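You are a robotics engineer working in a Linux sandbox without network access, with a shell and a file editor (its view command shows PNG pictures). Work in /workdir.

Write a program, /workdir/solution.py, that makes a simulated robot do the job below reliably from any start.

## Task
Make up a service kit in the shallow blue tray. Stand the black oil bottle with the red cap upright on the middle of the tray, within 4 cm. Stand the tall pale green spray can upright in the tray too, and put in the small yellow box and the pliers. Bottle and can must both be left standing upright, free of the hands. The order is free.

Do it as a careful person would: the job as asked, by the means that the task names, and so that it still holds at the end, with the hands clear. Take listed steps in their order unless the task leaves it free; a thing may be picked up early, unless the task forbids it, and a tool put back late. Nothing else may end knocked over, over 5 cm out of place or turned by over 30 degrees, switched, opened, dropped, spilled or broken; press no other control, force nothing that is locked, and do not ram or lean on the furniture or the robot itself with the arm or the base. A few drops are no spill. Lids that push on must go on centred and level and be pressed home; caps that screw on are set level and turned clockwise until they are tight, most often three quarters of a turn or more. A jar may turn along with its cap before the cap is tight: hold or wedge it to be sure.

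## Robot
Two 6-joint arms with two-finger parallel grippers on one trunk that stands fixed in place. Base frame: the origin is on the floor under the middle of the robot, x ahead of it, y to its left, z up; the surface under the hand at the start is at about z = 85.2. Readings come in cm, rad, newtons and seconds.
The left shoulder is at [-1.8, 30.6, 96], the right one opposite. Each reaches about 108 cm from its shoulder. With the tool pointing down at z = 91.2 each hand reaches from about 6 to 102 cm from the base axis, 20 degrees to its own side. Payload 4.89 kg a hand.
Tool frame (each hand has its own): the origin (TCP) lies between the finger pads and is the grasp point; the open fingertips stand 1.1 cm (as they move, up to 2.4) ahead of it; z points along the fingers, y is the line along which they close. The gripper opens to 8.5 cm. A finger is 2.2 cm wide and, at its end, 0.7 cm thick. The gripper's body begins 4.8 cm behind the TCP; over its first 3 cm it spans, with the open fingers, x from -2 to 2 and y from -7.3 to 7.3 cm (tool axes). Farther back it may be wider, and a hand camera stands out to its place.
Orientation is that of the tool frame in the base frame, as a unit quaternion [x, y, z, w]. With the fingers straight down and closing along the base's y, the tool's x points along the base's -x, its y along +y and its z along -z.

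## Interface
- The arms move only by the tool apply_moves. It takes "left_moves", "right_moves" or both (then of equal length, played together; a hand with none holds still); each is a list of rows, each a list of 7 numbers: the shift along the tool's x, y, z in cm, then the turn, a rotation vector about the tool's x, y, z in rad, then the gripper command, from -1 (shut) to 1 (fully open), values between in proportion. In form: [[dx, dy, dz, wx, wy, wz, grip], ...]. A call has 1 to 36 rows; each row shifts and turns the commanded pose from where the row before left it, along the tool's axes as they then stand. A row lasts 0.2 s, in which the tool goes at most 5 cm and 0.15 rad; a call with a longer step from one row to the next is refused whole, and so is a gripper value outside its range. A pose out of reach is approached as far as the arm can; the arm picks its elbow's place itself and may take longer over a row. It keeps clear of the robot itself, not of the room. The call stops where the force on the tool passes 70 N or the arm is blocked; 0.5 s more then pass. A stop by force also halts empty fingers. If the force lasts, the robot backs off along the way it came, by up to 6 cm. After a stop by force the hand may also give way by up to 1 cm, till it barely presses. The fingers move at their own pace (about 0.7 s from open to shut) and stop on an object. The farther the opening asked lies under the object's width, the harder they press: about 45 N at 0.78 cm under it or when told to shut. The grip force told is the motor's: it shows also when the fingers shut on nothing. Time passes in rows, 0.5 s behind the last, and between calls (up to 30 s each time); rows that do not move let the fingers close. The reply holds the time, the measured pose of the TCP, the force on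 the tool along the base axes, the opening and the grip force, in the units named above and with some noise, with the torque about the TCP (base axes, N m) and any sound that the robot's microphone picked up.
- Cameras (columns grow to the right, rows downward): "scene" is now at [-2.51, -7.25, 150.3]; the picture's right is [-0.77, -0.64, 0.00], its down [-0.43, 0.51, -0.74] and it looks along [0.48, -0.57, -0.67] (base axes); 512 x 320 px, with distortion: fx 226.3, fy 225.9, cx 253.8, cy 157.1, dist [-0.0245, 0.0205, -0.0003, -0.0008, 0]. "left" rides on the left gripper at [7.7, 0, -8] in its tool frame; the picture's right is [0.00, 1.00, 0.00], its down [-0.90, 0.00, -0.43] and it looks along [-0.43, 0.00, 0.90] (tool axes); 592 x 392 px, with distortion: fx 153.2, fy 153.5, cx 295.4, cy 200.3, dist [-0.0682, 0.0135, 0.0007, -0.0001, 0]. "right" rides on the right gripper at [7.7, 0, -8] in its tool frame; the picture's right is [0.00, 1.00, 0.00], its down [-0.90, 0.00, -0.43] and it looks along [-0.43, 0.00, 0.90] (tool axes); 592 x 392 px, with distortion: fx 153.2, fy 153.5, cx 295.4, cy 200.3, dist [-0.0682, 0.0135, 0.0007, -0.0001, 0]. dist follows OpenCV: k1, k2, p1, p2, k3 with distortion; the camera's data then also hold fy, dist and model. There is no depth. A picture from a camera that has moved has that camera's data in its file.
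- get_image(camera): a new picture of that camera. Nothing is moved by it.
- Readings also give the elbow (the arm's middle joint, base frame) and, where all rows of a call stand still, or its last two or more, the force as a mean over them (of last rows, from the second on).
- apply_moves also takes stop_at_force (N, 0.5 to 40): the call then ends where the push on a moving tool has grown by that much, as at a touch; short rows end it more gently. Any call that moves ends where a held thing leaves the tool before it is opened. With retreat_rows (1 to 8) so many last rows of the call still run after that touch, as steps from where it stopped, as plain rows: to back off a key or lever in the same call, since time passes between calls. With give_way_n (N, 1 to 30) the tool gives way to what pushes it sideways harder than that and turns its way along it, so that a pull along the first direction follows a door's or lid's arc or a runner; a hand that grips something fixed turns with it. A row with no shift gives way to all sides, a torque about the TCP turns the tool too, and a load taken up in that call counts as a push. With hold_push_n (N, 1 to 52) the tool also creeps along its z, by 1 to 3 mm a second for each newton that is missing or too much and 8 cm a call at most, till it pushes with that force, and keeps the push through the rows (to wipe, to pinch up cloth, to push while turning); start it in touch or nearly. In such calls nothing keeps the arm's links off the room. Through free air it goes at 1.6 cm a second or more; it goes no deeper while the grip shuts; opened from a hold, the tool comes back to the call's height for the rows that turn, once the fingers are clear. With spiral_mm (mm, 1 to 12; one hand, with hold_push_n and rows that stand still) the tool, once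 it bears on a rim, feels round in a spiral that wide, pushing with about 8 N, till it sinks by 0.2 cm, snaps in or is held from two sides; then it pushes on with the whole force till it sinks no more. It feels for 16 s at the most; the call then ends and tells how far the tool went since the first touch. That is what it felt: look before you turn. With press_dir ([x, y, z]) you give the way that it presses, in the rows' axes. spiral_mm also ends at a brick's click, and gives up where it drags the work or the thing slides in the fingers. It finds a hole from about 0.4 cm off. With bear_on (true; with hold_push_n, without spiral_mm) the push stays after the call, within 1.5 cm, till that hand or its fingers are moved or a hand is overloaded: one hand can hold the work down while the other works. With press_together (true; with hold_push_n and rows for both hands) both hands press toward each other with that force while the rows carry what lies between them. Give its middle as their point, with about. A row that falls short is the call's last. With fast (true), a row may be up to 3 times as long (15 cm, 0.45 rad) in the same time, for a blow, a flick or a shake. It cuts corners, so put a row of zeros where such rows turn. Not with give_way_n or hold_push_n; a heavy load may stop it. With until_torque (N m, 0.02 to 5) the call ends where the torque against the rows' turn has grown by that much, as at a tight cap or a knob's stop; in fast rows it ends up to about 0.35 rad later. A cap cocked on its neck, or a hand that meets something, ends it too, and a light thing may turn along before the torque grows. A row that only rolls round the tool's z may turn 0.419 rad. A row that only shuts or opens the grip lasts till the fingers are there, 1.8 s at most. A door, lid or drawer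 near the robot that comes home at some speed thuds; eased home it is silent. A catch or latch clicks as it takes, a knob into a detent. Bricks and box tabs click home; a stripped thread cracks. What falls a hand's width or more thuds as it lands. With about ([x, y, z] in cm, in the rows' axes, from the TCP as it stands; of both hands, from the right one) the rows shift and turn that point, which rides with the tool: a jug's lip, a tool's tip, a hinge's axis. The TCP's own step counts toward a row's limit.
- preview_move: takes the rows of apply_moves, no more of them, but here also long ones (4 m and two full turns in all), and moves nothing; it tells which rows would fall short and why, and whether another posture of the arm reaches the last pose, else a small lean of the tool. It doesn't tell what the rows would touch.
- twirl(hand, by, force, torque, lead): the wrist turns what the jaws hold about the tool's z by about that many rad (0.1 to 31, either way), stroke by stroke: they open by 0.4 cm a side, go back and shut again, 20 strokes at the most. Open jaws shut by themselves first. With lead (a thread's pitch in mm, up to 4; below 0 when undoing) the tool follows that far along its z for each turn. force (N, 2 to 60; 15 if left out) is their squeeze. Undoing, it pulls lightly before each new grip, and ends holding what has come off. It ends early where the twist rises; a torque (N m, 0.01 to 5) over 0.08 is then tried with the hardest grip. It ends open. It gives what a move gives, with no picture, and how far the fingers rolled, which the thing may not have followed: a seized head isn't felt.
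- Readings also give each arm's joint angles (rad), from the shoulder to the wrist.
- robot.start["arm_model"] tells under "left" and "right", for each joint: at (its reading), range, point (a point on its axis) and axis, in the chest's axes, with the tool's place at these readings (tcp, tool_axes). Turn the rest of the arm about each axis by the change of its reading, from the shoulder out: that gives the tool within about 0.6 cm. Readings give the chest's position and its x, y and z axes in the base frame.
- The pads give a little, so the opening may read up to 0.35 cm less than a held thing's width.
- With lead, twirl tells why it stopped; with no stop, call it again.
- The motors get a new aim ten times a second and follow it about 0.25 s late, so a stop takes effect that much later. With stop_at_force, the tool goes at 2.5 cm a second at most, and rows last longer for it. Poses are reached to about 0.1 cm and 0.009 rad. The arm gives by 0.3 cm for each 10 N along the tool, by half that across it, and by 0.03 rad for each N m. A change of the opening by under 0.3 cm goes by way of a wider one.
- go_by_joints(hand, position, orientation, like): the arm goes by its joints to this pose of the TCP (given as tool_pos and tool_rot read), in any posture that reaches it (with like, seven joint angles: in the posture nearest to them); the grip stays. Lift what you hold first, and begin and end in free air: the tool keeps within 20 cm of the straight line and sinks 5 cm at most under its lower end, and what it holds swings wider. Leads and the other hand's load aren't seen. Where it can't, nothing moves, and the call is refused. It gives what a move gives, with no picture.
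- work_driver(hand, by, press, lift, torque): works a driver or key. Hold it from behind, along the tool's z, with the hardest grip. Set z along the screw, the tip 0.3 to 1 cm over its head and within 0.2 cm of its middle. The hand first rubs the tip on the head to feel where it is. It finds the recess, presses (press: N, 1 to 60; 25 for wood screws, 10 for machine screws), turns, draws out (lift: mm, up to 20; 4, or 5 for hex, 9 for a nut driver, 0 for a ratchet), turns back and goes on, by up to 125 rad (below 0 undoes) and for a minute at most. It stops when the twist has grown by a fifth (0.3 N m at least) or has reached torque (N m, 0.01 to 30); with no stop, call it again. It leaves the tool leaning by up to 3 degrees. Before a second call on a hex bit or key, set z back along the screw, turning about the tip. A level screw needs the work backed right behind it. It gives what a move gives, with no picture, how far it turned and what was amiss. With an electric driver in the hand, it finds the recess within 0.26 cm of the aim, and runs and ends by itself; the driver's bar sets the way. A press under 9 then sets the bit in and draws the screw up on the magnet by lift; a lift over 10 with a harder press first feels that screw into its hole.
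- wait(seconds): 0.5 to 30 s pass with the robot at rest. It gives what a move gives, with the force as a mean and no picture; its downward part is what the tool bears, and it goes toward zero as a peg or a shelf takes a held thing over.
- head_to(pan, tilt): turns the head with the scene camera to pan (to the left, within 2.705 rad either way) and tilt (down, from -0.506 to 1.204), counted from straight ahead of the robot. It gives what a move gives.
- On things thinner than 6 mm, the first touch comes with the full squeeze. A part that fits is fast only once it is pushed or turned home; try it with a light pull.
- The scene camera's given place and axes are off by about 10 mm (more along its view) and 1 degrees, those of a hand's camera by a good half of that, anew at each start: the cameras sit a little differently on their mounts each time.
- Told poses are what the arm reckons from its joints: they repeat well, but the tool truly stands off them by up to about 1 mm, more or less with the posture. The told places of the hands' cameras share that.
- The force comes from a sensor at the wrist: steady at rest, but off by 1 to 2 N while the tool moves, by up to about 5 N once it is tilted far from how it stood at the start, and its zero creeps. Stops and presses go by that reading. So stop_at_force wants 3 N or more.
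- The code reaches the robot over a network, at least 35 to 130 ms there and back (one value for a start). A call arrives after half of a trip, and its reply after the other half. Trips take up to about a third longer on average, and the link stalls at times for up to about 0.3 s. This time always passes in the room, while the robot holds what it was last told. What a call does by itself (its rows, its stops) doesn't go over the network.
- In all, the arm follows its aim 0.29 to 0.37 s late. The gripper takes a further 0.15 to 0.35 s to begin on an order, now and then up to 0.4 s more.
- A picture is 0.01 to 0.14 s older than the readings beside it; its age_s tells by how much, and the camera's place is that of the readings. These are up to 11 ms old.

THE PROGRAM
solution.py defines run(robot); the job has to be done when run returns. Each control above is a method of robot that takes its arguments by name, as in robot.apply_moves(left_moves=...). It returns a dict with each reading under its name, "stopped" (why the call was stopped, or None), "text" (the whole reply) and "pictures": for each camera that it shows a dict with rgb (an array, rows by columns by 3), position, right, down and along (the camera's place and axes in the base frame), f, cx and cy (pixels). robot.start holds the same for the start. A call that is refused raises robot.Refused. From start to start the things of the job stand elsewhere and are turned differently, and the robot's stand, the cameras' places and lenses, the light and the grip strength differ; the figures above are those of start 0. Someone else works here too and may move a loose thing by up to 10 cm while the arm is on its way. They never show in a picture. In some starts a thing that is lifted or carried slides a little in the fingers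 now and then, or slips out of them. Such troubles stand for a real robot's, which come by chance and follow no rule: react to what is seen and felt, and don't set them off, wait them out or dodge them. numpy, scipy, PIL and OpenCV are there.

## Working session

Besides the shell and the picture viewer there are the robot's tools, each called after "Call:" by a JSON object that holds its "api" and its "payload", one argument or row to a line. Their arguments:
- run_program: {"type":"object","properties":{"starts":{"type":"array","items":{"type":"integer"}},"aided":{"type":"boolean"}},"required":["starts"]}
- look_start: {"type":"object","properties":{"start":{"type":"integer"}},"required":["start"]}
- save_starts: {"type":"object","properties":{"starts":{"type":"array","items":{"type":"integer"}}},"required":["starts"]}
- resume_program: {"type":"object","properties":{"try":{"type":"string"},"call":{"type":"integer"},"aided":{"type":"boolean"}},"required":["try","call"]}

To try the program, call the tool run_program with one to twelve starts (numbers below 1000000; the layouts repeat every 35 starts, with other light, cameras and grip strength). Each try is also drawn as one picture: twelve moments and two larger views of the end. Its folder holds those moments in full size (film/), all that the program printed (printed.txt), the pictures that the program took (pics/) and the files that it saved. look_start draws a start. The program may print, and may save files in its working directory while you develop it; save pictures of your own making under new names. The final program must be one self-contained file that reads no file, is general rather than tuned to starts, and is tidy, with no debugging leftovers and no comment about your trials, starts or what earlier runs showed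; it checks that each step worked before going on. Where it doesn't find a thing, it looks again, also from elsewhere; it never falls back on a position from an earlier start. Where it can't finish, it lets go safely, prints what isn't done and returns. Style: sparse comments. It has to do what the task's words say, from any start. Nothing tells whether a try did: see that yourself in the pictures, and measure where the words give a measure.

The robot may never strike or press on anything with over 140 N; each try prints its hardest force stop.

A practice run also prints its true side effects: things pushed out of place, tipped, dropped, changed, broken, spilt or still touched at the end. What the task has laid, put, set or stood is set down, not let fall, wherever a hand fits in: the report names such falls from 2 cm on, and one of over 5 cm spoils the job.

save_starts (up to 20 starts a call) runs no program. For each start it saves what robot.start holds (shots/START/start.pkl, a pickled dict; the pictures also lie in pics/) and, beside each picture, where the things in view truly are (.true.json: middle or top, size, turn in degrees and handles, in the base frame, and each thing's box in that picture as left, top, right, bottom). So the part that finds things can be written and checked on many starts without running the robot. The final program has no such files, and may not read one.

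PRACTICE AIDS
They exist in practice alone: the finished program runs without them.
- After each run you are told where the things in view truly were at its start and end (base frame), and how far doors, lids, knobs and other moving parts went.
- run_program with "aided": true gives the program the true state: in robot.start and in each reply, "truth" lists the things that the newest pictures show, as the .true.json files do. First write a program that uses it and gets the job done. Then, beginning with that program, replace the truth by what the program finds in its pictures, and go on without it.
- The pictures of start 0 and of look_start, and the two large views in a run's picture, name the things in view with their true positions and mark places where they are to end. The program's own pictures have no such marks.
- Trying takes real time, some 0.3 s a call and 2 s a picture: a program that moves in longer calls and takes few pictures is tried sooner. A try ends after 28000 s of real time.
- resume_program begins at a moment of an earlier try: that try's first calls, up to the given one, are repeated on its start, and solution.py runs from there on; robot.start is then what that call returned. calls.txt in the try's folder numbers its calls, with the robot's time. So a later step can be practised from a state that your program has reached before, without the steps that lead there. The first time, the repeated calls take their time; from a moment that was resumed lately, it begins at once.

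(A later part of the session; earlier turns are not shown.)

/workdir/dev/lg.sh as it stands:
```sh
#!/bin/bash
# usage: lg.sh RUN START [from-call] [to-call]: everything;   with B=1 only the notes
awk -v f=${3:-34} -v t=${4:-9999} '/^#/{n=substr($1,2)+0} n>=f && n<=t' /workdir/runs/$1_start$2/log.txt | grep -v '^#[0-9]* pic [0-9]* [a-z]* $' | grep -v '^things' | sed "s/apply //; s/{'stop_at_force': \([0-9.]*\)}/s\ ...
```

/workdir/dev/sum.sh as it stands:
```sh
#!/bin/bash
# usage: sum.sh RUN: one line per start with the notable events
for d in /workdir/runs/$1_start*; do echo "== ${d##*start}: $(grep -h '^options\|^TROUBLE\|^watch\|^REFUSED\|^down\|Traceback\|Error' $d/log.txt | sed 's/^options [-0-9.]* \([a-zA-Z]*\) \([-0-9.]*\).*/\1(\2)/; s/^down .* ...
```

Call:
{"api": "run_program", "payload": {
  "starts": [24,2,30,13,15,3,21,7],
  "aided": true
}}

```text
start 24: the program ran to its end; ended at 592 s after 337 calls; force stops 0; side effects: none; picture: runs/022_start24/film.png
truly, at the start (base frame, cm): motor oil bottle middle [66.0, 25.0, 96.3], turned 180.0 degrees; blue tray top [84.6, 7.5, 85.6], turned -178.0 degrees; parts cleaner can middle [100.6, 36.9, 95.7], turned -153.0 degrees; yellow spark plug box middle [58.8, 4.0, 89.4], turned -103.0 degrees; blue parts tray middle [84.6, 7.5, 87.1], turned -178.0 degrees; blue pliers middle [90.0, 48.0, 85.7], turned -90.0 degrees; lid middle [66.0, 25.0, 106.7], turned 180.0 degrees; sliding vice jaw middle [59.3, 38.0, 96.0], slid to 0.8 (shut 0.0, open 8.0); vice handle middle [50.0, 36.6, 86.3], turned to 576.0 degrees (shut 0.0, open 5760.0); torn carton flap middle [65.0, 64.7, 90.9], turned 180.0 degrees
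truly, at the end (base frame, cm): motor oil bottle middle [85.1, 7.3, 96.7], turned 168.0 degrees; blue tray top [84.6, 7.5, 85.6], turned -178.0 degrees; parts cleaner can middle [96.7, 12.8, 96.1], turned 169.0 degrees; yellow spark plug box middle [73.1, -0.4, 89.8], turned -167.0 degrees; blue parts tray middle [84.6, 7.5, 87.1], turned -178.0 degrees; blue pliers middle [72.5, 6.1, 86.1], turned 10.0 degrees; lid middle [85.1, 7.3, 107.1], turned 168.0 degrees; sliding vice jaw middle [59.3, 38.0, 96.0], slid to 0.8 (shut 0.0, open 8.0); spray button middle [96.7, 12.8, 108.0], slid to -0.0 (shut 0.0, open 0.3); oily rag middle [86.2, 34.1, 89.5], turned -140.0 degrees
truly, parts that move: sliding vice jaw slides from 0 (shut) to 80 (open) mm: 8 at the start, 8 to 8 on the way, 8 at the end; vice handle turns from 0 (shut) to 5760 (open) degrees: 576 at the start, 576 to 576 on the way, 576 at the end; spray button slides from 0 (shut) to 3 (open) mm: -0 at the start, -0 to -0 on the way, -0 at the end; pliers handle turns from 0 (shut) to 32 (open) degrees: -0 at the start, -0 to -0 on the way, -0 at the end; kick-start lever turns from 0 (shut) to 95 (open) degrees: -0 at the start, -0 to -0 on the way, -0 at the end
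The kit is complete.

start 2: the program ran to its end; ended at 296 s after 193 calls; force stops 0; side effects: none; picture: runs/022_start2/film.png
truly, at the start (base frame, cm): motor oil bottle middle [50.0, -26.0, 96.3], turned 90.0 degrees; blue tray top [31.0, -56.5, 85.6], turned 90.0 degrees; parts cleaner can middle [69.9, -71.1, 95.7], turned -165.0 degrees; yellow spark plug box middle [40.8, -24.9, 89.4], turned 72.0 degrees; blue parts tray middle [31.0, -56.5, 87.1], turned 90.0 degrees; blue pliers middle [73.3, -57.2, 85.7], turned 0.0 degrees; lid middle [50.0, -26.0, 106.7], turned 90.0 degrees; oily rag middle [59.1, -46.2, 89.5], turned 130.0 degrees; sliding vice jaw middle [63.0, -19.3, 96.0], slid to 0.8 (shut 0.0, open 8.0); vice handle middle [61.6, -10.0, 86.3], turned to 576.0 degrees (shut 0.0, open 5760.0); pliers handle middle [74.9, -55.4, 85.7], turned to -0.0 degrees (shut 0.0, open 32.0)
truly, at the end (base frame, cm): motor oil bottle middle [31.2, -56.3, 96.7], turned 107.0 degrees; blue tray top [31.0, -56.5, 85.6], turned 90.0 degrees; parts cleaner can middle [36.0, -68.6, 96.1], turned -180.0 degrees; yellow spark plug box middle [27.8, -40.4, 87.1], turned -74.0 degrees; blue parts tray middle [31.0, -56.5, 87.1], turned 90.0 degrees; blue pliers middle [31.4, -45.3, 86.1], turned 70.0 degrees; spray button middle [36.0, -68.6, 108.0], slid to -0.0 (shut 0.0, open 0.3); lid middle [31.2, -56.3, 107.1], turned 107.0 degrees; oily rag middle [59.1, -46.2, 89.5], turned 130.0 degrees
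truly, parts that move: sliding vice jaw slides from 0 (shut) to 80 (open) mm: 8 at the start, 8 to 8 on the way, 8 at the end; vice handle turns from 0 (shut) to 5760 (open) degrees: 576 at the start, 576 to 576 on the way, 576 at the end; pliers handle turns from 0 (shut) to 32 (open) degrees: -0 at the start, -0 to -0 on the way, -0 at the end; spray button slides from 0 (shut) to 3 (open) mm: -0 at the start, -0 to -0 on the way, -0 at the end; kick-start lever turns from 0 (shut) to 95 (open) degrees: -0 at the start, -0 to -0 on the way, -0 at the end
The kit is complete.

start 30: the program ran to its end; ended at 266 s after 174 calls; force stops 0; side effects: none; picture: runs/022_start30/film.png
truly, at the start (base frame, cm): motor oil bottle middle [50.0, -31.0, 96.3], turned 90.0 degrees; blue tray top [31.5, -68.4, 85.6], turned -83.0 degrees; parts cleaner can middle [57.7, -73.5, 95.7], turned 21.0 degrees; yellow spark plug box middle [24.0, -23.8, 89.4], turned -2.0 degrees; blue parts tray middle [31.5, -68.4, 87.1], turned -83.0 degrees; blue pliers middle [71.0, -69.7, 85.7], turned 179.0 degrees; spray button middle [57.7, -73.5, 107.6], slid to -0.0 (shut 0.0, open 0.3); lid middle [50.0, -31.0, 106.7], turned 90.0 degrees; oily rag middle [59.1, -51.2, 89.5], turned 130.0 degrees; sliding vice jaw middle [63.0, -24.3, 96.0], slid to 0.8 (shut 0.0, open 8.0); vice handle middle [61.6, -15.0, 86.3], turned to 576.0 degrees (shut 0.0, open 5760.0); pliers handle middle [69.4, -71.4, 85.7], turned to -0.0 degrees (shut 0.0, open 32.0)
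truly, at the end (base frame, cm): motor oil bottle middle [31.4, -68.3, 96.7], turned 21.0 degrees; blue tray top [31.5, -68.4, 85.6], turned -83.0 degrees; parts cleaner can middle [38.0, -79.3, 96.1], turned -19.0 degrees; yellow spark plug box middle [28.1, -80.7, 89.8], turned -23.0 degrees; blue parts tray middle [31.5, -68.4, 87.1], turned -83.0 degrees; blue pliers middle [32.2, -53.7, 86.1], turned -119.0 degrees; spray button middle [38.0, -79.3, 108.0], slid to -0.0 (shut 0.0, open 0.3); lid middle [31.4, -68.3, 107.1], turned 21.0 degrees
truly, parts that move: spray button slides from 0 (shut) to 3 (open) mm: -0 at the start, -0 to -0 on the way, -0 at the end; sliding vice jaw slides from 0 (shut) to 80 (open) mm: 8 at the start, 8 to 8 on the way, 8 at the end; vice handle turns from 0 (shut) to 5760 (open) degrees: 576 at the start, 576 to 576 on the way, 576 at the end; pliers handle turns from 0 (shut) to 32 (open) degrees: -0 at the start, -0 to -0 on the way, -0 at the end
The kit is complete.

start 13: the program ran to its end; ended at 274 s after 173 calls; force stops 0; side effects: none; picture: runs/022_start13/film.png
truly, at the start (base frame, cm): motor oil bottle middle [42.1, -26.7, 96.3], turned 176.0 degrees; blue tray top [34.0, -53.3, 85.6], turned 92.0 degrees; parts cleaner can middle [73.7, -67.3, 95.7], turned -173.0 degrees; yellow spark plug box middle [31.1, -29.5, 89.4], turned 149.0 degrees; blue parts tray middle [34.0, -53.3, 87.1], turned 92.0 degrees; blue pliers middle [73.0, -55.0, 85.7], turned -180.0 degrees; lid middle [42.1, -26.7, 106.7], turned 176.0 degrees; oily rag middle [59.1, -51.2, 89.5], turned 130.0 degrees; spray button middle [73.7, -67.3, 107.6], slid to -0.0 (shut 0.0, open 0.3); sliding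 vice jaw middle [63.0, -24.3, 96.0], slid to 0.8 (shut 0.0, open 8.0); pliers handle middle [71.4, -56.7, 85.7], turned to -0.0 degrees (shut 0.0, open 32.0); vice handle middle [61.6, -15.0, 86.3], turned to 576.0 degrees (shut 0.0, open 5760.0)
truly, at the end (base frame, cm): motor oil bottle middle [34.1, -53.2, 96.7], turned 124.0 degrees; blue tray top [34.0, -53.3, 85.6], turned 92.0 degrees; parts cleaner can middle [29.5, -65.3, 96.1], turned 141.0 degrees; yellow spark plug box middle [37.1, -66.4, 89.8], turned 77.0 degrees; blue parts tray middle [34.0, -53.3, 87.1], turned 92.0 degrees; blue pliers middle [34.4, -43.4, 86.1], turned 71.0 degrees; lid middle [34.1, -53.2, 107.1], turned 124.0 degrees; spray button middle [29.5, -65.3, 108.0], slid to -0.0 (shut 0.0, open 0.3); oily rag middle [59.1, -51.2, 89.5], turned 130.0 degrees
truly, parts that move: spray button slides from 0 (shut) to 3 (open) mm: -0 at the start, -0 to -0 on the way, -0 at the end; sliding vice jaw slides from 0 (shut) to 80 (open) mm: 8 at the start, 8 to 8 on the way, 8 at the end; pliers handle turns from 0 (shut) to 32 (open) degrees: -0 at the start, -0 to -0 on the way, -0 at the end; vice handle turns from 0 (shut) to 5760 (open) degrees: 576 at the start, 576 to 576 on the way, 576 at the end
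The kit is complete.

start 15: the program ran to its end; ended at 327 s after 199 calls; force stops 0; side effects: none; picture: runs/022_start15/film.png
truly, at the start (base frame, cm): motor oil bottle middle [61.4, 13.6, 96.3], turned -80.0 degrees; blue tray top [89.8, -2.5, 85.6], turned 178.0 degrees; parts cleaner can middle [107.9, 38.3, 95.7], turned 116.0 degrees; yellow spark plug box middle [65.6, -1.4, 89.4], turned 105.0 degrees; blue parts tray middle [89.8, -2.5, 87.1], turned 178.0 degrees; lid middle [61.4, 13.6, 106.7], turned -80.0 degrees; sliding vice jaw middle [59.3, 28.0, 96.0], slid to 0.8 (shut 0.0, open 8.0); vice handle middle [50.0, 26.6, 86.3], turned to 576.0 degrees (shut 0.0, open 5760.0); torn carton flap middle [65.0, 54.7, 90.9], turned -180.0 degrees; oily rag middle [86.2, 24.1, 89.5], turned -140.0 degrees
truly, at the end (base frame, cm): motor oil bottle middle [89.8, -2.4, 96.7], turned -76.0 degrees; blue tray top [89.8, -2.5, 85.6], turned 178.0 degrees; parts cleaner can middle [80.6, -9.3, 96.1], turned 118.0 degrees; yellow spark plug box middle [74.3, -9.0, 89.8], turned 119.0 degrees; blue parts tray middle [89.8, -2.5, 87.1], turned 178.0 degrees; blue pliers middle [80.2, 0.4, 86.1], turned 126.0 degrees; sliding vice jaw middle [59.3, 28.0, 96.0], slid to 0.8 (shut 0.0, open 8.0); lid middle [89.8, -2.4, 107.1], turned -76.0 degrees; oily rag middle [86.2, 24.1, 89.5], turned -140.0 degrees; spray button middle [80.6, -9.3, 108.0], slid to -0.0 (shut 0.0, open 0.3)
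truly, parts that move: sliding vice jaw slides from 0 (shut) to 80 (open) mm: 8 at the start, 8 to 8 on the way, 8 at the end; vice handle turns from 0 (shut) to 5760 (open) degrees: 576 at the start, 576 to 576 on the way, 576 at the end; spray button slides from 0 (shut) to 3 (open) mm: -0 at the start, -0 to -0 on the way, -0 at the end; pliers handle turns from 0 (shut) to 32 (open) degrees: -0 at the start, -0 to -0 on the way, -0 at the end
The kit is complete.

start 3: the program ran to its end; ended at 312 s after 197 calls; force stops 0; side effects: none; picture: runs/022_start3/film.png
truly, at the start (base frame, cm): motor oil bottle middle [50.0, -31.0, 96.3], turned 90.0 degrees; blue tray top [34.0, -53.3, 85.6], turned 92.0 degrees; parts cleaner can middle [74.2, -76.0, 95.7], turned 35.0 degrees; yellow spark plug box middle [34.2, -23.9, 89.4], turned -124.0 degrees; blue parts tray middle [34.0, -53.3, 87.1], turned 92.0 degrees; blue pliers middle [73.0, -55.0, 85.7], turned -180.0 degrees; lid middle [50.0, -31.0, 106.7], turned 90.0 degrees; oily rag middle [59.1, -51.2, 89.5], turned 130.0 degrees; sliding vice jaw middle [63.0, -24.3, 96.0], slid to 0.8 (shut 0.0, open 8.0); vice handle middle [61.6, -15.0, 86.3], turned to 576.0 degrees (shut 0.0, open 5760.0); pliers handle middle [71.4, -56.7, 85.7], turned to -0.0 degrees (shut 0.0, open 32.0)
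truly, at the end (base frame, cm): motor oil bottle middle [33.9, -53.4, 96.7], turned 2.0 degrees; blue tray top [34.0, -53.3, 85.6], turned 92.0 degrees; parts cleaner can middle [39.5, -65.1, 96.1], turned 14.0 degrees; yellow spark plug box middle [30.1, -38.8, 86.9], turned -23.0 degrees; blue parts tray middle [34.0, -53.3, 87.1], turned 92.0 degrees; blue pliers middle [33.6, -41.8, 86.1], turned -37.0 degrees; spray button middle [39.5, -65.1, 108.0], slid to -0.0 (shut 0.0, open 0.3); lid middle [33.9, -53.4, 107.1], turned 2.0 degrees; oily rag middle [59.1, -51.2, 89.5], turned 130.0 degrees
truly, parts that move: sliding vice jaw slides from 0 (shut) to 80 (open) mm: 8 at the start, 8 to 8 on the way, 8 at the end; vice handle turns from 0 (shut) to 5760 (open) degrees: 576 at the start, 576 to 576 on the way, 576 at the end; pliers handle turns from 0 (shut) to 32 (open) degrees: -0 at the start, -0 to -0 on the way, -0 at the end; spray button slides from 0 (shut) to 3 (open) mm: -0 at the start, -0 to -0 on the way, -0 at the end
The kit is complete.

start 21: the program ran to its end; ended at 278 s after 205 calls; force stops 0; side effects: none; picture: runs/022_start21/film.png
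truly, at the start (base frame, cm): motor oil bottle middle [47.7, -25.7, 96.3], turned 6.0 degrees; blue tray top [34.0, -53.3, 85.6], turned 92.0 degrees; parts cleaner can middle [74.4, -52.8, 95.7], turned -151.0 degrees; yellow spark plug box middle [22.2, -28.4, 89.4], turned 162.0 degrees; blue parts tray middle [34.0, -53.3, 87.1], turned 92.0 degrees; blue pliers middle [70.7, -71.3, 85.7], turned -25.0 degrees; lid middle [47.7, -25.7, 106.7], turned 6.0 degrees; sliding vice jaw middle [63.0, -24.3, 96.0], slid to 0.8 (shut 0.0, open 8.0); vice handle middle [61.6, -15.0, 86.3], turned to 576.0 degrees (shut 0.0, open 5760.0); oily rag middle [59.1, -51.2, 89.5], turned 130.0 degrees; spray button middle [74.4, -52.8, 107.6], slid to -0.0 (shut 0.0, open 0.3)
truly, at the end (base frame, cm): motor oil bottle middle [33.7, -53.4, 96.7], turned 2.0 degrees; blue tray top [34.0, -53.2, 85.6], turned 92.0 degrees; parts cleaner can middle [31.8, -67.0, 96.1], turned 178.0 degrees; yellow spark plug box middle [39.5, -66.6, 89.8], turned 152.0 degrees; blue parts tray middle [34.0, -53.2, 87.1], turned 92.0 degrees; blue pliers middle [33.8, -41.8, 86.1], turned -139.0 degrees; lid middle [33.7, -53.4, 107.1], turned 2.0 degrees; spray button middle [31.8, -67.0, 108.0], slid to -0.0 (shut 0.0, open 0.3); oily rag middle [59.1, -51.2, 89.5], turned 130.0 degrees
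truly, parts that move: sliding vice jaw slides from 0 (shut) to 80 (open) mm: 8 at the start, 8 to 8 on the way, 8 at the end; vice handle turns from 0 (shut) to 5760 (open) degrees: 576 at the start, 576 to 576 on the way, 576 at the end; spray button slides from 0 (shut) to 3 (open) mm: -0 at the start, -0 to -0 on the way, -0 at the end; pliers handle turns from 0 (shut) to 32 (open) degrees: -0 at the start, -0 to -0 on the way, -0 at the end; kick-start lever turns from 0 (shut) to 95 (open) degrees: -0 at the start, -0 to -0 on the way, -0 at the end
The kit is complete.

start 7: the program ran to its end; ended at 282 s after 179 calls; force stops 0; side effects: none; picture: runs/022_start7/film.png
truly, at the start (base frame, cm): motor oil bottle middle [50.0, -26.0, 96.3], turned 90.0 degrees; blue tray top [34.0, -48.3, 85.6], turned 92.0 degrees; parts cleaner can middle [69.0, -68.5, 95.7], turned 77.0 degrees; yellow spark plug box middle [29.6, -18.4, 89.4], turned -70.0 degrees; blue parts tray middle [34.0, -48.3, 87.1], turned 92.0 degrees; blue pliers middle [71.8, -59.0, 85.7], turned -86.0 degrees; lid middle [50.0, -26.0, 106.7], turned 90.0 degrees; sliding vice jaw middle [63.0, -19.3, 96.0], slid to 0.8 (shut 0.0, open 8.0); oily rag middle [59.1, -46.2, 89.5], turned 130.0 degrees; vice handle middle [61.6, -10.0, 86.3], turned to 576.0 degrees (shut 0.0, open 5760.0); spray button middle [69.0, -68.5, 107.6], slid to -0.0 (shut 0.0, open 0.3)
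truly, at the end (base frame, cm): motor oil bottle middle [33.6, -48.6, 96.7], turned -11.0 degrees; blue tray top [34.0, -48.3, 85.6], turned 92.0 degrees; parts cleaner can middle [31.4, -62.2, 96.1], turned 80.0 degrees; yellow spark plug box middle [39.4, -61.7, 89.8], turned -119.0 degrees; blue parts tray middle [34.0, -48.3, 87.1], turned 92.0 degrees; blue pliers middle [33.5, -37.0, 86.1], turned -140.0 degrees; lid middle [33.6, -48.6, 107.1], turned -11.0 degrees; spray button middle [31.4, -62.2, 108.0], slid to -0.0 (shut 0.0, open 0.3); oily rag middle [59.1, -46.2, 89.5], turned 130.0 degrees
truly, parts that move: sliding vice jaw slides from 0 (shut) to 80 (open) mm: 8 at the start, 8 to 8 on the way, 8 at the end; vice handle turns from 0 (shut) to 5760 (open) degrees: 576 at the start, 576 to 576 on the way, 576 at the end; spray button slides from 0 (shut) to 3 (open) mm: -0 at the start, -0 to -0 on the way, -0 at the end; pliers handle turns from 0 (shut) to 32 (open) degrees: -0 at the start, -0 to -0 on the way, -0 at the end
The kit is complete.
```

```bash
cd /workdir; dev/sum.sh 022; grep -h "^heights" runs/022_start{2,30,13,7}/log.txt | sed 's/, / /g' | cut -c1-220; B=1 dev/lg.sh 022 24 | grep -v "^slide\|^heights" | cut -c1-150 | head -90
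```

```text
== 13: pliers(0.99) d0.04 box(0.47) d0.28 can(1.24) d-0.12 bottle(0.93) d0.03 
== 15: pliers(1.13) d0.04 box(0.77) [the box has moved] box(0.95) [the box has moved] box(0.95) d-0.0 can(0.1) d0.01 bottle(0.89) d0.05 
== 2: pliers(1.71) [the pliers has moved] pliers(1.06) w:tray:0.48>0.03 w:box:0.32>0.42 w:tray:0.5>0.28 d-0.02 box(0.77) d-0.09 w:box:0.0>0.84 can(1.08) w:tray:0.43>0.32 d-0.02 bottle(1.1) d0.04 
== 21: box(1.1) d-0.02 pliers(0.95) d10.14 d0.01 can(0.89) [the can slipped out] can(0.89) d-0.24 bottle(1.1) d0.09 
== 24: pliers(0.9) [the pliers has moved] pliers(0.15) d10.86 [the pliers slipped out] pliers(0.55) [the pliers has moved] box(1.1) d-0.0 can(1.1) d0.35 bottle(1.1) w:box:0.49>0.43 d0.12 pliers(0.16) d10.06 [the pliers slipped out] pliers(-0.36) [the pliers slipped out] pliers(0.02) [the pliers slipped out] pliers(0.02) d9.98 d-0.01 
== 3: pliers(0.93) [the pliers slipped out] pliers(1.41) d0.01 box(1.1) d-0.03 w:box:0.0>0.84 can(1.1) d-0.14 bottle(1.1) d0.04 
== 30: pliers(0.4) d-0.02 box(1.1) d-0.01 can(1.1) d-0.89 bottle(0.68) d-0.72 
== 7: box(1.1) d0.04 can(1.05) d0.87 d-0.39 pliers(1.63) d9.93 d-0.08 bottle(1.1) d0.04 
heights [0.9 2.9 4.8 6.8 8.7 10.6 12.6 14.5 16.5 18.4 18.4 18.4 18.4 18.4 18.4 18.4 18.4 18.4 18.4 18.4 18.4 18.4 18.4 18.4 18.4 18.4 18.4 18.4 18.4 18.4 18.4 18.4 18.4 18.4 18.4 18.4 18.4 18.4 18.4 18.4 18.4 18.4 18.4 1
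heights [1.0 2.2 2.2 2.2 2.2 2.2 2.2 2.2 2.2 3.2 4.7 5.2 5.2 5.2 5.2 5.2 5.2 5.2 5.2 5.2 5.2 5.2 4.1 2.9]
heights [3.0 4.1 5.2 5.2 5.2 5.2 5.2 5.2 5.2 5.2 5.2 5.2 5.2 5.2 5.2 5.2 4.1 2.9]
heights [1.0 2.2 2.2 2.2 2.2 2.2 2.2 2.2 2.2 2.2 2.2 2.2 3.7 5.2 5.2 5.2 5.2 5.2 5.2 4.2 4.2 2.9]
heights [0.9 2.3 3.8 5.2 5.2 3.7 3.7 5.2 5.2 5.2 5.2 5.2 5.2 5.2 5.2 5.2 5.2 5.2 4.2 4.2 4.2 3.2 2.9 2.9 2.9]
heights [1.0 2.9 4.7 6.6 8.4 10.3 12.1 14.0 15.8 17.7 19.5 21.4 21.4 21.4 21.4 21.4 21.4 21.4 21.4 21.4 21.4 21.4 21.4 21.4 21.4 21.4 21.4 21.4 21.4 21.4 21.4 21.4 21.4 21.4 21.4 21.4 21.4 21.4 19.4 17.4 15.4 13.4]
heights [1.0 2.2 2.2 2.2 2.2 2.2 2.2 2.2 2.2 2.2 2.2 2.2 2.2 3.7 5.2 5.2 5.2 5.2 5.2 5.2 4.7 4.7 4.2 4.2 2.7 2.2 2.2 2.2 2.2 2.2 2.2 2.2 2.2 2.2 2.9 2.9 2.9]
heights [1.0 2.2 2.2 2.2 2.2 3.7 5.2 5.2 5.2 5.2 5.2 5.2 5.2 3.7 3.7 2.9]
heights [-0.9 0.6 2.2 2.2 2.2 2.2 3.7 5.2 5.2 5.2 5.2 5.2 5.2 5.2 3.7 3.7 2.9]
heights [0.9 2.4 3.8 5.2 5.2 3.7 2.2 2.2 2.2 3.7 5.2 5.2 5.2 5.2 5.2 5.2 5.2 5.2 5.2 5.2 5.2 5.2 5.2 4.7 3.2 2.9 2.9 2.9]
heights [2.3 2.4 2.4 2.9 2.9 2.9]
heights [1.0 2.9 4.8 6.7 8.6 10.5 12.3 14.2 16.1 18.0 19.9 19.9 19.9 19.9 19.9 19.9 19.9 19.9 19.9 19.9 19.9 19.9 19.9 19.9 19.9 19.9 19.9 19.9 19.9 19.9 19.9 19.9 19.9 19.9 19.9 19.9 18.3 16.6 15.0 13.4]
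heights [0.9 2.5 4.2 5.8 7.4 7.4 8.9 9.4 9.4 9.4 9.4 7.9 6.4 4.9 4.9 4.4 3.4 3.9 3.9 3.4 2.4 2.4 2.4 2.4 2.9 2.9 2.9]
heights [0.9 2.4 2.4 2.4 2.4 2.4 2.4 2.4 2.4 2.4 2.4 2.4 3.4 4.9 6.4 6.9 7.9 9.4 10.9 10.9 10.9 10.9 10.9 10.9 10.9 9.4 9.4 7.8 6.2 4.5 2.9]
heights [2.0 2.2 2.2 2.2 3.2 4.7 5.2 5.2 5.2 5.2 5.2 5.2 5.2 5.2 5.2 5.2 5.2 3.7 2.2 3.2 4.7 5.2 5.2 3.7 3.7 2.9]
heights [3.0 2.5 2.5 2.9 2.9 2.9]
heights [0.7 2.2 3.7 3.7 5.2 5.2 5.2 5.2 5.2 5.2 5.2 5.2 5.2 4.7 4.7 4.7 4.2 3.2 3.2 2.9]
heights [1.1 2.2 2.2 2.2 2.2 3.7 5.2 5.2 5.2 5.2 5.2 3.7 2.2 2.2 2.2 2.2 2.2 2.2 2.2 2.2 2.2 2.2 2.2 2.2 2.2 2.9 2.9 2.9]
heights [0.9 2.4 3.9 3.9 3.9 3.9 2.9 2.4 2.4 2.4 2.9 4.4 5.9 7.4 8.9 10.4 10.9 10.9 10.9 10.9 10.9 10.9 9.4 9.4 7.8 6.2 4.5 2.9]
heights [1.5 2.9 2.9 2.9 2.9 2.9]
heights [0.9 2.8 4.7 6.5 8.4 10.2 12.1 14.0 15.8 17.7 19.5 21.4 21.4 21.4 21.4 21.4 21.4 21.4 21.4 21.4 21.4 21.4 21.4 21.4 21.4 21.4 21.4 21.4 21.4 21.4 21.4 21.4 21.4 21.4 21.4 21.4 19.4 17.4 15.4 13.4]
heights [11.8 13.4 13.4 13.4 13.4 13.4 13.4 13.4]
heights [0.4 2.0 3.6 5.2 5.2 5.2 5.2 5.2 5.2 5.2 5.2 5.2 5.2 5.2 5.2 5.2 5.2 3.7 2.2 2.9 2.9 2.9]
#36 pic 13 left handle [50.0,36.6,86.3] 
options 0.0 pliers 0.9 [0.22,0.16,-0.96]
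#41 pic 15 left handle [91.8,46.4,85.7] ; cover [107.7,73.6,89.0] -142.0; flap [65.0,64.7,90.9] 180.0
refit pliers 1.93 [-0.1,0.04,0.0] 0.02
#48 pic 18 left pliers [97.2,48.3,85.7] -121.0; handle [97.9,46.1,85.7] 
refit pliers 0.93 [-4.92,-2.66,0.0] 2.71
TROUBLE the pliers has moved
#56 pic 20 left lever [79.7,94.4,101.3] ; cap [83.5,101.0,102.1] -151.0
options 0.05 pliers 0.15 [0.41,0.03,-0.91]
refit pliers 1.95 [0.2,0.0,0.0] 0.03
refit pliers 1.94 [-0.08,0.06,0.0] 0.01
#68 pic 25 left sheet [98.6,90.2,85.4] 180.0
refit pliers 1.7 [-0.29,0.15,0.0] 0.02
grip pliers 1.88 20.9
carry 0.98 [73.3,9.09,88.33] 33.0
#74 pic 27 left SLID pliers [2.6,0.3,-3.0]
#76 pic 28 left SLID pliers [2.9,0.3,-3.7]
#78 pic 29 left SLID pliers [2.3,1.6,-3.6]
#80 pic 30 left SLID pliers [1.3,2.6,-3.6]
#82 pic 31 left SLID pliers [-0.2,2.9,-3.7]
#84 pic 32 left SLID pliers [-0.1,3.0,-3.6]
#86 pic 33 left SLID pliers [-0.2,3.0,-4.1]
down [0.02,0.1,10.86]
#89 pic 34 left SLID pliers [-0.2,3.1,-4.1]
carry 1.19 [73.3,9.09,88.33] 13.0
#92 pic 35 left SLID pliers [-0.1,3.0,-4.1]
#94 pic 36 left SLID pliers [-0.1,3.1,-4.1]
#95 pic 37 left SLID pliers [-0.1,3.1,-4.1]
TROUBLE the pliers slipped out
#102 pic 38 left pliers [71.0,10.1,86.1] -31.0
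#105 pic 39 left handle [73.2,10.8,86.1] 
options 0.0 pliers 0.55 [-0.04,0.53,-0.85]
refit pliers 1.69 [0.28,0.04,0.0] 0.01
refit pliers 1.13 [-0.3,0.61,0.0] 0.06
refit pliers 0.71 [-1.22,1.56,0.0] -0.65
options 0.04 box 1.1 [0.0,0.0,-1.0]
refit box 0.97 [-0.11,-0.02,0.0] 0.06
refit box 0.94 [-0.07,-0.01,0.0] -0.01
refit box 0.93 [-0.09,0.01,0.0] -0.02
grip box 2.6 20.6
carry 1.1 [73.08,-0.05,91.84] 4.8
down [-0.01,0.02,-0.0]
#152 pic 57 left box [73.1,-0.2,89.8] -164.0
options 0.04 can 1.1 [0.64,-0.52,-0.57]
refit can 0.87 [0.16,-0.2,0.0] 0.0
refit can 0.85 [-0.08,0.04,0.0] 0.0
refit can 0.81 [-0.13,0.05,0.0] 0.0
grip can 6.47 20.7
carry 1.1 [96.73,12.64,102.41] 4.8
#172 pic 65 left SLID can [0.0,-0.1,-0.3]
#174 pic 66 left SLID can [-0.0,-0.0,-0.4]; SLID button [-0.1,0.0,-0.3]
#176 pic 67 left SLID can [-0.0,-0.0,-0.3]; SLID button [-0.0,0.0,-0.3]
down [0.04,-0.05,0.35]
#180 pic 68 left can [96.7,12.8,96.1] 169.0; button [96.7,12.8,108.0] 
options 0.04 bottle 1.1 [0.12,-0.23,-0.97]
refit bottle 0.94 [0.08,-0.13,0.0] 0.0
refit bottle 0.93 [0.02,-0.04,0.0] 0.0
refit bottle 0.9 [0.02,-0.02,0.0] 0.0
grip bottle 4.0 20.7
carry 1.09 [84.92,7.33,107.12] 4.8
watch box 0.49 0.43 [70.12,-0.92,85.6]
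down [0.11,0.02,0.12]
#204 pic 78 left bottle [85.1,7.3,96.7] 168.0; lid [85.1,7.3,107.1] 168.0
options 0.04 pliers 0.16 [-0.01,0.14,-0.99]
refit pliers 1.49 [0.22,0.17,0.0] 0.02
refit pliers 1.48 [0.08,-0.33,0.0] -0.02
refit pliers 0.78 [-0.18,1.28,0.0] -0.01
carry 0.28 [70.95,12.27,88.24] 13.0
#218 pic 83 left SLID pliers [-0.2,2.8,-3.2]
#220 pic 84 left SLID pliers [-0.7,2.7,-3.3]
#221 pic 85 left SLID pliers [-0.7,2.7,-3.3]
down [0.04,0.03,10.06]
#224 pic 86 left SLID pliers [-0.8,2.6,-3.2]
carry -0.09 [70.95,12.27,88.24] 14.2
#227 pic 87 left SLID pliers [-0.7,2.7,-3.6]
#229 pic 88 left SLID pliers [-0.8,2.7,-3.6]
#231 pic 89 left SLID pliers [-0.7,2.7,-3.6]
#238 pic 90 left pliers [70.0,9.7,86.1] -17.0; handle [72.0,10.9,86.1] 
options 0.56 pliers -0.36 [0.0,0.0,-1.0]
refit pliers 1.68 [0.1,0.07,0.0] 0.02
refit pliers 1.71 [0.1,-0.24,0.0] -0.0
refit pliers 1.68 [0.1,-0.19,0.0] -0.0
grip pliers 1.88 20.7
carry 0.22 [71.72,12.46,88.11] 13.0
#263 pic 98 left pliers [70.1,9.8,86.1] -16.0
options 0.18 pliers 0.02 [-0.05,0.13,-0.99]
#269 pic 100 left handle [72.1,11.1,86.1] 
refit pliers 1.42 [-0.42,0.97,0.0] 0.06
refit pliers 1.64 [0.36,-0.35,0.0] -0.04
refit pliers 1.69 [0.09,-0.25,0.0] -0.01
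```

```bash
cd /workdir && dev/lg.sh 022 24 85 104 | grep -v "^heights"| cut -c1-190; echo ...; dev/lg.sh 022 24 213 340 | grep -v "^heights\|^refit" | cut -c1-170; for s in 21 7; do echo == $s; grep -B1 -A14 "^down .*, \(9\|10\)\.[0-9]*\]" runs/022_start$s/log.txt | grep -v "^heights\|pic [0-9]* [a-z]* $" | cut -c1-150; done
```

```text
#85 t=163.5 l 6  p [73.29,9.04,101.28] o 1.85 F [-0.2,0.1,-2.0] q1 0.39  
#86 pic 33 left SLID pliers [-0.2,3.0,-4.1]
#87 t=166.2 l 23 s4 p [73.32,9.19,99.19] o 1.85 F [-0.6,0.8,-1.5] q1 0.4 TOUCH9 
down [0.02,0.1,10.86]
#88 t=167.8 l 4  p [73.29,9.13,100.67] o 1.85 F [-0.4,0.8,-2.6] q1 0.4  
#89 pic 34 left SLID pliers [-0.2,3.1,-4.1]
carry 1.19 [73.3,9.09,88.33] 13.0
#91 t=169.8 l 1  p [73.3,9.15,101.33] o 1.85 F [-0.7,0.5,-2.8] q1 0.4  
#92 pic 35 left SLID pliers [-0.1,3.0,-4.1]
#93 t=171.8 l 5  p [73.48,3.12,101.33] o 1.85 F [-0.3,0.9,-3.3] q1 0.46  
#94 pic 36 left SLID pliers [-0.1,3.1,-4.1]
#95 pic 37 left SLID pliers [-0.1,3.1,-4.1]
#96 t=180.0 l 35 s14 p [73.08,13.23,95.95] o 1.85 F [-0.3,0.1,-1.5] q1 0.35  
#97 t=182.9 l 35 s14 p [73.14,12.51,93.54] o 0.0 F [-0.8,0.3,-0.1] q1 0.36 stopped in row 12 (left hand): the held thing left the tool; the commanded pose is now the measured one 
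#98 t=184.9 l 3  p [73.16,12.53,93.55] o 3.8 F [-0.43,0.26,-0.46] q1 0.35  
#99 t=187.2 l 7  p [73.24,9.71,99.87] o 3.8 F [-0.4,0.9,-0.6] q1 0.39  
TROUBLE the pliers slipped out
#101 t=190.9 l 13  p [60.24,11.67,130.27] o 8.53 F [0.4,0.2,-0.4] q1 0.35  
#102 pic 38 left pliers [71.0,10.1,86.1] -31.0
#104 t=194.6 l 12  p [72.3,32.84,123.32] o 8.53 F [-0.9,0.4,0.3] q1 -0.17  
...
#213 t=366.5 l 3  p [72.23,13.78,88.24] o 1.88 F [-0.95,0.41,-0.09] q1 0.26  
grip pliers 1.88 20.9
#214 t=368.3 l 5  p [72.2,13.79,89.25] o 1.88 F [-0.7,0.6,-2.4] q1 0.26  
carry 0.28 [70.95,12.27,88.24] 13.0
#217 t=371.1 l 7  p [72.22,13.73,101.19] o 1.88 F [-0.9,0.2,-2.6] q1 0.26  
#218 pic 83 left SLID pliers [-0.2,2.8,-3.2]
#219 t=372.9 l 4  p [71.01,12.3,101.3] o 1.88 F [-0.7,0.0,-2.0] q1 0.28  
#220 pic 84 left SLID pliers [-0.7,2.7,-3.3]
#221 pic 85 left SLID pliers [-0.7,2.7,-3.3]
#222 t=376.1 l 23 s4 p [70.99,12.3,98.3] o 1.88 F [-0.4,0.1,-1.7] q1 0.28 TOUCH11 
down [0.04,0.03,10.06]
#223 t=377.7 l 4  p [70.96,12.29,99.79] o 1.88 F [-0.6,0.7,-2.3] q1 0.28  
#224 pic 86 left SLID pliers [-0.8,2.6,-3.2]
carry -0.09 [70.95,12.27,88.24] 14.2
#226 t=381.0 l 4  p [70.94,12.22,102.48] o 1.88 F [-0.8,0.3,-2.2] q1 0.28  
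#227 pic 87 left SLID pliers [-0.7,2.7,-3.6]
#228 t=383.1 l 5  p [72.57,7.01,102.44] o 1.88 F [-0.9,0.3,-2.2] q1 0.34  
#229 pic 88 left SLID pliers [-0.8,2.7,-3.6]
#230 t=384.3 l 1  p [72.55,7.01,101.26] o 1.88 F [-0.9,-0.3,-2.1] q1 0.34  
#231 pic 89 left SLID pliers [-0.7,2.7,-3.6]
#232 t=392.3 l 34 s14 p [69.91,15.72,95.52] o 1.88 F [-0.9,-0.2,-1.4] q1 0.24  
#233 t=396.7 l 34 s14 p [70.56,13.77,90.56] o 0.0 F [-1.0,-0.3,0.0] q1 0.26 stopped in row 20 (left hand): the held thing left the tool; the commanded pose is now the mea
#234 t=398.8 l 3  p [70.57,13.79,90.54] o 3.8 F [-0.75,-0.44,-0.39] q1 0.26  
#235 t=401.0 l 7  p [70.77,12.82,97.51] o 3.8 F [-0.3,-0.1,-0.2] q1 0.28  
TROUBLE the pliers slipped out
#237 t=405.0 l 14  p [62.26,10.6,125.12] o 8.53 F [0.2,0.3,-0.3] q1 0.28  
#238 pic 90 left pliers [70.0,9.7,86.1] -17.0; handle [72.0,10.9,86.1] 
#240 t=408.6 l 11  p [73.6,29.75,127.1] o 8.53 F [-0.8,-0.1,-0.1] q1 -0.15  
options 0.56 pliers -0.36 [0.0,0.0,-1.0]
#243 t=422.3 l 33  p [70.14,13.49,113.14] o 4.8 F [-0.2,0.4,-0.3] q1 0.23  
#245 t=424.6 l 6  p [70.05,13.54,104.19] o 4.8 F [-0.5,0.3,0.6] q1 0.22  
#247 t=426.8 l 6  p [70.05,13.51,95.07] o 4.8 F [-0.4,0.4,0.1] q1 0.23  
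#249 t=428.3 l 1  p [70.1,13.64,95.07] o 4.8 F [-0.8,-0.2,0.0] q1 0.22  
#250 t=430.7 l 6 s6 p [70.15,13.62,91.62] o 4.8 F [-0.3,-0.1,0.7] q1 0.22  
#252 t=433.6 l 6 s6 p [70.19,13.56,88.11] o 4.8 F [-0.7,0.7,0.3] q1 0.22  
#254 t=436.2 l 3  p [70.18,13.55,88.11] o 1.88 F [-0.83,0.47,0.5] q1 0.22  
grip pliers 1.88 20.7
#255 t=438.1 l 5  p [70.25,13.59,89.07] o 1.88 F [-0.9,0.2,-2.2] q1 0.22  
carry 0.22 [71.72,12.46,88.11] 13.0
#258 t=445.1 l 7  p [70.19,13.58,98.64] o 0.0 F [-0.6,-0.2,-0.6] q1 0.22 stopped in row 7 (left hand): the held thing left the tool; the commanded pose is now the measure
#259 t=447.2 l 3  p [70.18,13.57,98.56] o 3.8 F [-0.71,0.3,0.09] q1 0.22  
#260 t=449.4 l 7  p [70.19,13.56,105.55] o 3.8 F [-0.7,-0.1,-0.6] q1 0.22  
#262 t=453.2 l 13  p [58.23,11.94,130.28] o 8.53 F [-0.1,0.0,0.0] q1 0.36  
#263 pic 98 left pliers [70.1,9.8,86.1] -16.0
#265 t=457.1 l 12  p [70.55,39.62,129.28] o 8.53 F [-0.8,0.1,-0.1] q1 -0.29  
options 0.18 pliers 0.02 [-0.05,0.13,-0.99]
#268 t=470.9 l 32  p [70.81,11.87,113.07] o 4.8 F [-1.1,0.6,0.3] q1 0.29  
#269 pic 100 left handle [72.1,11.1,86.1] 
#270 t=473.2 l 6  p [70.91,11.89,104.27] o 4.8 F [-0.6,0.3,0.0] q1 0.28  
#272 t=475.4 l 6  p [70.96,11.94,95.19] o 4.8 F [-1.1,0.4,0.3] q1 0.28  
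#275 t=491.1 l 28  p [70.07,14.08,97.33] o 4.8 F [-0.5,-0.3,0.0] q1 0.22  
#276 t=492.2 l 1  p [69.97,14.14,95.09] o 4.8 F [-1.0,0.2,0.5] q1 0.22  
#278 t=493.7 l 1  p [70.4,13.7,95.08] o 4.8 F [-1.0,0.5,-0.5] q1 0.22  
#279 t=496.1 l 6 s6 p [70.39,13.76,91.61] o 4.8 F [-0.9,-0.2,-0.2] q1 0.22  
#281 t=498.9 l 6 s6 p [70.37,13.73,88.06] o 4.8 F [-0.5,0.0,0.2] q1 0.22  
#283 t=502.1 l 3  p [70.36,13.74,88.06] o 1.88 F [-1.18,0.1,0.21] q1 0.22  
grip pliers 1.88 20.5
#284 t=504.0 l 5  p [70.44,13.8,89.08] o 0.0 F [-0.7,0.1,-0.3] q1 0.22  
#285 t=506.0 l 3  p [70.44,13.8,89.08] o 3.8 F [-1.08,-0.05,-0.2] q1 0.22  
#286 t=508.3 l 7  p [70.38,13.77,96.06] o 3.8 F [-1.1,0.8,0.0] q1 0.22  
#288 t=512.3 l 14  p [58.8,18.42,123.62] o 8.47 F [-0.4,0.4,0.5] q1 0.2  
#289 pic 106 left pliers [70.3,9.9,86.1] -17.0; handle [72.3,11.1,86.1] 
#291 t=515.9 l 11  p [70.77,39.75,129.18] o 8.47 F [-0.8,0.0,0.5] q1 -0.29  
#294 t=522.8 l 10  p [71.07,12.08,113.23] o 4.8 F [-1.0,0.8,0.4] q1 0.28  
#296 t=525.5 l 6  p [71.02,12.14,104.21] o 4.8 F [-1.1,0.3,0.6] q1 0.28  
#298 t=527.8 l 6  p [70.94,12.16,95.15] o 4.8 F [-0.8,0.2,0.0] q1 0.28  
#300 t=529.3 l 1  p [71.09,12.45,95.2] o 4.8 F [-1.0,0.1,-0.2] q1 0.28  
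#301 t=531.8 l 6 s6 p [70.95,12.87,91.64] o 4.8 F [-0.8,-0.1,0.6] q1 0.27  
#303 t=534.6 l 6 s6 p [70.67,13.26,88.16] o 4.8 F [-1.2,0.1,-0.2] q1 0.27  
#305 t=537.1 l 3  p [70.69,13.26,88.21] o 1.88 F [-0.88,0.43,0.34] q1 0.27  
grip pliers 1.88 20.4
#306 t=539.0 l 5  p [70.66,13.28,89.22] o 1.88 F [-0.8,0.3,-2.1] q1 0.27  
carry 0.1 [71.17,9.13,88.21] 16.5
#309 t=544.9 l 9  p [70.66,13.31,104.67] o 1.88 F [-1.1,0.7,-2.7] q1 0.27  
#310 pic 114 left SLID pliers [-0.8,2.5,-3.3]
#311 t=547.4 l 7  p [71.21,9.15,104.72] o 1.88 F [-1.4,0.6,-2.5] q1 0.3  
#312 pic 115 left SLID pliers [-1.9,1.8,-3.2]
#313 t=549.2 l 4  p [71.18,9.16,101.18] o 1.88 F [-1.3,0.3,-1.9] q1 0.3  
#314 pic 116 left SLID pliers [-1.8,1.8,-3.2]
#315 t=552.3 l 23 s4 p [71.15,9.17,98.19] o 1.88 F [-0.9,0.1,-1.6] q1 0.3 TOUCH11 
down [-0.02,0.04,9.98]
#316 t=553.9 l 4  p [71.16,9.13,99.73] o 1.88 F [-1.6,0.2,-2.3] q1 0.3  
#317 pic 117 left SLID pliers [-1.8,1.8,-3.2]
carry -0.12 [71.17,9.13,88.21] 19.5
#319 t=557.9 l 6  p [71.14,9.17,107.68] o 1.88 F [-1.2,0.4,-2.3] q1 0.3  
#320 pic 118 left SLID pliers [-1.8,1.8,-3.2]
#321 t=560.5 l 8  p [64.27,-2.31,107.76] o 1.88 F [-1.0,0.2,-2.4] q1 0.48  
#322 pic 119 left SLID pliers [-1.8,1.9,-3.2]
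#323 t=563.2 l 8  p [75.19,5.35,107.7] o 1.88 F [-1.4,0.1,-2.6] q1 0.33  
#324 pic 120 left SLID pliers [-1.8,1.8,-3.2]
#325 t=565.3 l 5  p [75.16,5.33,101.2] o 1.88 F [-1.2,0.1,-2.1] q1 0.33  
#326 pic 121 left SLID pliers [-1.8,1.8,-3.2]
#327 t=573.1 l 34 s14 p [68.53,11.64,95.43] o 1.88 F [-0.9,-0.2,-1.3] q1 0.28  
#328 t=579.4 l 34 s14 p [71.19,9.23,88.2] o 1.88 F [-2.2,0.7,1.4] q1 0.3 TOUCH28 
down [0.02,0.1,-0.01]
#329 t=581.3 l 3  p [71.19,9.23,88.2] o 3.85 F [-1.2,0.39,0.3] q1 0.3  
#330 t=583.5 l 7  p [71.83,8.55,95.13] o 3.85 F [-1.6,-0.1,-0.5] q1 0.31  
#331 pic 122 left box [73.1,-0.4,89.8] -167.0; pliers [72.5,6.1,86.1] 10.0; handle [73.8,8.1,86.1] 
#333 t=587.9 l 15  p [65.62,7.7,129.51] o 8.53 F [-0.4,0.2,-0.1] q1 0.38  
#336 t=592.1 l 15  p [76.22,36.32,129.82] o 8.53 F [-0.2,-0.1,-0.2] q1 -0.24  
== 21
#95 t=141.2 apply r 23 {'stop_at_force': 4} p [36.83, -44.01, 98.4] o 1.88 F [0.3, 0.1, -1.8] q1 -0.49 stopped in row 10 (right hand): the force on th
down [0.02, -0.02, 10.14]
#96 t=142.6 apply r 4  p [36.85, -44.02, 99.88] o 1.88 F [0.1, 0.7, -3.2] q1 -0.49  
#97 pic 39 right SLID pliers [3.3, -0.7, -3.5]
carry 1.25 [36.81, -43.99, 88.26] 13.0
#99 t=143.7 apply r 1  p [36.84, -44.03, 101.24] o 1.88 F [-0.6, 0.6, -2.2] q1 -0.49  
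#100 pic 40 right SLID pliers [3.3, -0.7, -3.5]
#101 t=145.4 apply r 5  p [31.37, -42.68, 101.28] o 1.88 F [0.0, -0.3, -1.9] q1 -0.54  
#102 pic 41 right SLID pliers [3.3, -0.6, -3.5]
#103 pic 42 right SLID pliers [3.3, -0.6, -3.5]
#104 t=153.1 apply r 34 {'stop_at_force': 14} p [40.46, -44.75, 95.52] o 1.88 F [-0.5, 0.2, 0.2] q1 -0.46  
#105 t=158.9 apply r 34 {'stop_at_force': 14} p [36.92, -43.97, 88.27] o 1.88 F [0.8, -0.8, 1.7] q1 -0.48 stopped in row 27 (right hand): the force on
down [0.11, 0.02, 0.01]
#106 t=160.6 apply r 3  p [36.85, -43.91, 88.26] o 3.83 F [0.22, -0.28, 0.26] q1 -0.48  
#107 t=162.6 apply r 7  p [37.75, -44.2, 95.13] o 3.83 F [-0.7, -0.1, 0.1] q1 -0.48  
== 7
#135 t=222.3 apply r 23 {'stop_at_force': 4} p [36.81, -39.22, 98.17] o 1.88 F [-0.8, -0.7, -2.3] q1 -0.34 stopped in row 11 (right hand): the force o
down [0.03, -0.06, 9.93]
#136 t=223.8 apply r 4  p [36.79, -39.21, 99.69] o 1.88 F [-0.4, -1.3, -2.7] q1 -0.34  
#137 pic 56 right SLID pliers [2.6, -0.5, -3.5]
carry 1.25 [36.78, -39.16, 88.24] 13.0
#139 t=224.9 apply r 1  p [36.75, -39.21, 101.18] o 1.88 F [-0.2, -0.9, -3.0] q1 -0.34  
#140 pic 57 right SLID pliers [2.6, -0.5, -3.5]
#141 t=226.7 apply r 5  p [31.51, -37.96, 101.25] o 1.88 F [-0.6, -0.2, -2.3] q1 -0.37  
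#142 pic 58 right SLID pliers [2.6, -0.4, -3.6]
#143 pic 59 right SLID pliers [2.6, -0.4, -3.6]
#144 t=234.3 apply r 34 {'stop_at_force': 14} p [40.18, -39.9, 95.48] o 1.88 F [-0.5, -0.8, 0.0] q1 -0.33  
#145 t=240.4 apply r 34 {'stop_at_force': 14} p [36.87, -39.19, 88.16] o 1.88 F [0.6, -0.4, 0.2] q1 -0.34 stopped in row 27 (right hand): the force on
down [0.09, -0.03, -0.08]
#146 t=242.1 apply r 3  p [36.84, -39.18, 88.16] o 3.83 F [-0.13, -0.4, -0.09] q1 -0.34  
#147 t=244.2 apply r 7  p [37.83, -39.44, 95.08] o 3.83 F [-0.8, 0.0, -0.9] q1 -0.34  
```

```bash
cd /workdir && for s in 5 7; do grep -h "PINCH\|LOAD\|END\|SLID\|TROUBLE" runs/017_start$s/log.txt | cut -c1-130; echo; done; ls v | head -40
```

```text
PINCH -1.3 at [-1.84, -0.03, 2.59] opening 1.87 22.3
LOAD [-0.9, -0.9, -2.2] [18.52, -5.46, 1.0] opening 1.87
END 0.0 1.87
PINCH -1.9 at [-2.04, 0.03, 2.56] opening 1.87 23.1
#80 pic 34 right SLID pliers [0.2, -0.6, -13.5]
LOAD [0.2, 0.6, -0.5] [-5.67, -5.73, -2.0] opening 0.0
#83 pic 35 right SLID pliers [0.3, -0.6, -14.1]
#85 pic 36 right SLID pliers [0.1, -0.7, -14.0]
#87 pic 37 right SLID pliers [0.1, -0.7, -14.0]
END 0.0 0.0
PINCH -0.8 at [-0.75, -0.03, 2.56] opening 1.87 23.3
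LOAD [0.3, -0.3, -2.6] [-1.19, -1.61, -2.0] opening 1.87
#114 pic 48 right SLID pliers [1.6, -2.2, -3.6]
#116 pic 49 right SLID pliers [1.6, -2.3, -3.6]
#118 pic 50 right SLID pliers [1.6, -2.3, -3.6]
END 1.26 1.87
PINCH -2.5 at [-2.99, -0.04, 2.65] opening 4.49 22.2
#140 pic 59 right SLID pliers [1.6, 0.5, -1.0]
#142 pic 60 right SLID pliers [1.5, 0.6, -1.3]
LOAD [0.0, -0.7, -0.4] [4.41, 9.19, 1.0] opening 0.0
#145 pic 61 right SLID pliers [1.5, 0.4, -14.2]
#147 pic 62 right SLID pliers [1.5, 0.5, -14.0]
#149 pic 63 right SLID pliers [1.5, 0.5, -14.0]
END 0.0 0.0
PINCH -1.6 at [-2.12, -0.04, 2.76] opening 1.87 22.5
#173 pic 73 right SLID pliers [0.8, -2.9, -3.3]
LOAD [0.6, 0.1, -1.8] [-7.64, 5.63, -5.0] opening 1.87
#176 pic 74 right SLID pliers [0.8, -3.0, -3.3]
#178 pic 75 right SLID pliers [0.8, -2.9, -3.3]
#180 pic 76 right SLID pliers [0.7, -2.9, -3.3]
END 1.19 1.87

PINCH -1.3 at [-1.49, -0.1, 2.52] opening 3.23 19.6
#49 pic 21 right can [68.9, -69.0, 95.7] 76.0; SLID pliers [-1.0, -0.7, -0.8]
LOAD [-0.4, 0.0, -2.9] [-6.49, -10.29, -2.0] opening 1.91
#52 pic 22 right SLID pliers [-1.0, -0.7, -0.7]
#54 pic 23 right SLID pliers [-0.9, -0.7, -0.8]
#56 pic 24 right SLID pliers [-1.0, -0.7, -0.8]
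END 0.0 1.88
PINCH -1.9 at [-1.21, -0.02, 3.43] opening 0.0 15.3
#80 pic 34 right SLID pliers [0.0, 0.0, -14.0]
LOAD [-0.4, 0.4, -0.2] [-7.8, -0.36, -2.0] opening 0.0
#83 pic 35 right SLID pliers [-0.0, 0.0, -14.0]
#85 pic 36 right SLID pliers [0.0, -0.0, -14.0]
#87 pic 37 right SLID pliers [0.0, -0.0, -14.0]
END 0.0 0.0
PINCH -0.8 at [-1.3, -0.05, 2.48] opening 1.91 19.5
#110 pic 46 right SLID pliers [-0.1, 0.1, -1.0]
#112 pic 47 right SLID pliers [-0.1, 0.1, -0.9]
LOAD [-0.4, -0.1, -0.8] [-2.74, -6.75, 0.0] opening 0.0
#115 pic 48 right SLID pliers [-0.0, 0.0, -14.0]
#117 pic 49 right SLID pliers [-0.1, 0.0, -13.9]
#119 pic 50 right SLID pliers [-0.1, 0.0, -13.9]
END 0.0 0.0
PINCH -2.5 at [-2.07, -0.11, 3.48] opening 0.0 14.6
#142 pic 59 right SLID pliers [-0.0, 0.1, -0.6]
#144 pic 60 right SLID pliers [-0.0, 0.0, -14.1]
LOAD [-0.1, 1.1, -0.2] [-13.62, 10.17, 1.0] opening 0.0
#147 pic 61 right SLID pliers [0.1, -0.0, -14.0]
#149 pic 62 right SLID pliers [-0.0, 0.0, -14.0]
#151 pic 63 right SLID pliers [-0.0, 0.0, -14.0]
END 0.0 0.0
PINCH -1.6 at [-1.09, 0.17, 3.44] opening 0.0 9.9
#175 pic 72 right SLID pliers [0.1, 0.1, -0.3]
#177 pic 73 right SLID pliers [0.0, 0.0, -14.0]
LOAD [-0.4, -0.8, -0.7] [6.78, -11.58, -3.0] opening 0.0
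#180 pic 74 right SLID pliers [-0.1, -0.0, -13.9]
#182 pic 75 right SLID pliers [0.0, 0.0, -14.0]
#184 pic 76 right SLID pliers [0.0, 0.0, -14.0]
END 0.0 0.0

a.png
all_right.png
b.png
c.png
lay.png
m.png
survey1.png
survey15.png
```

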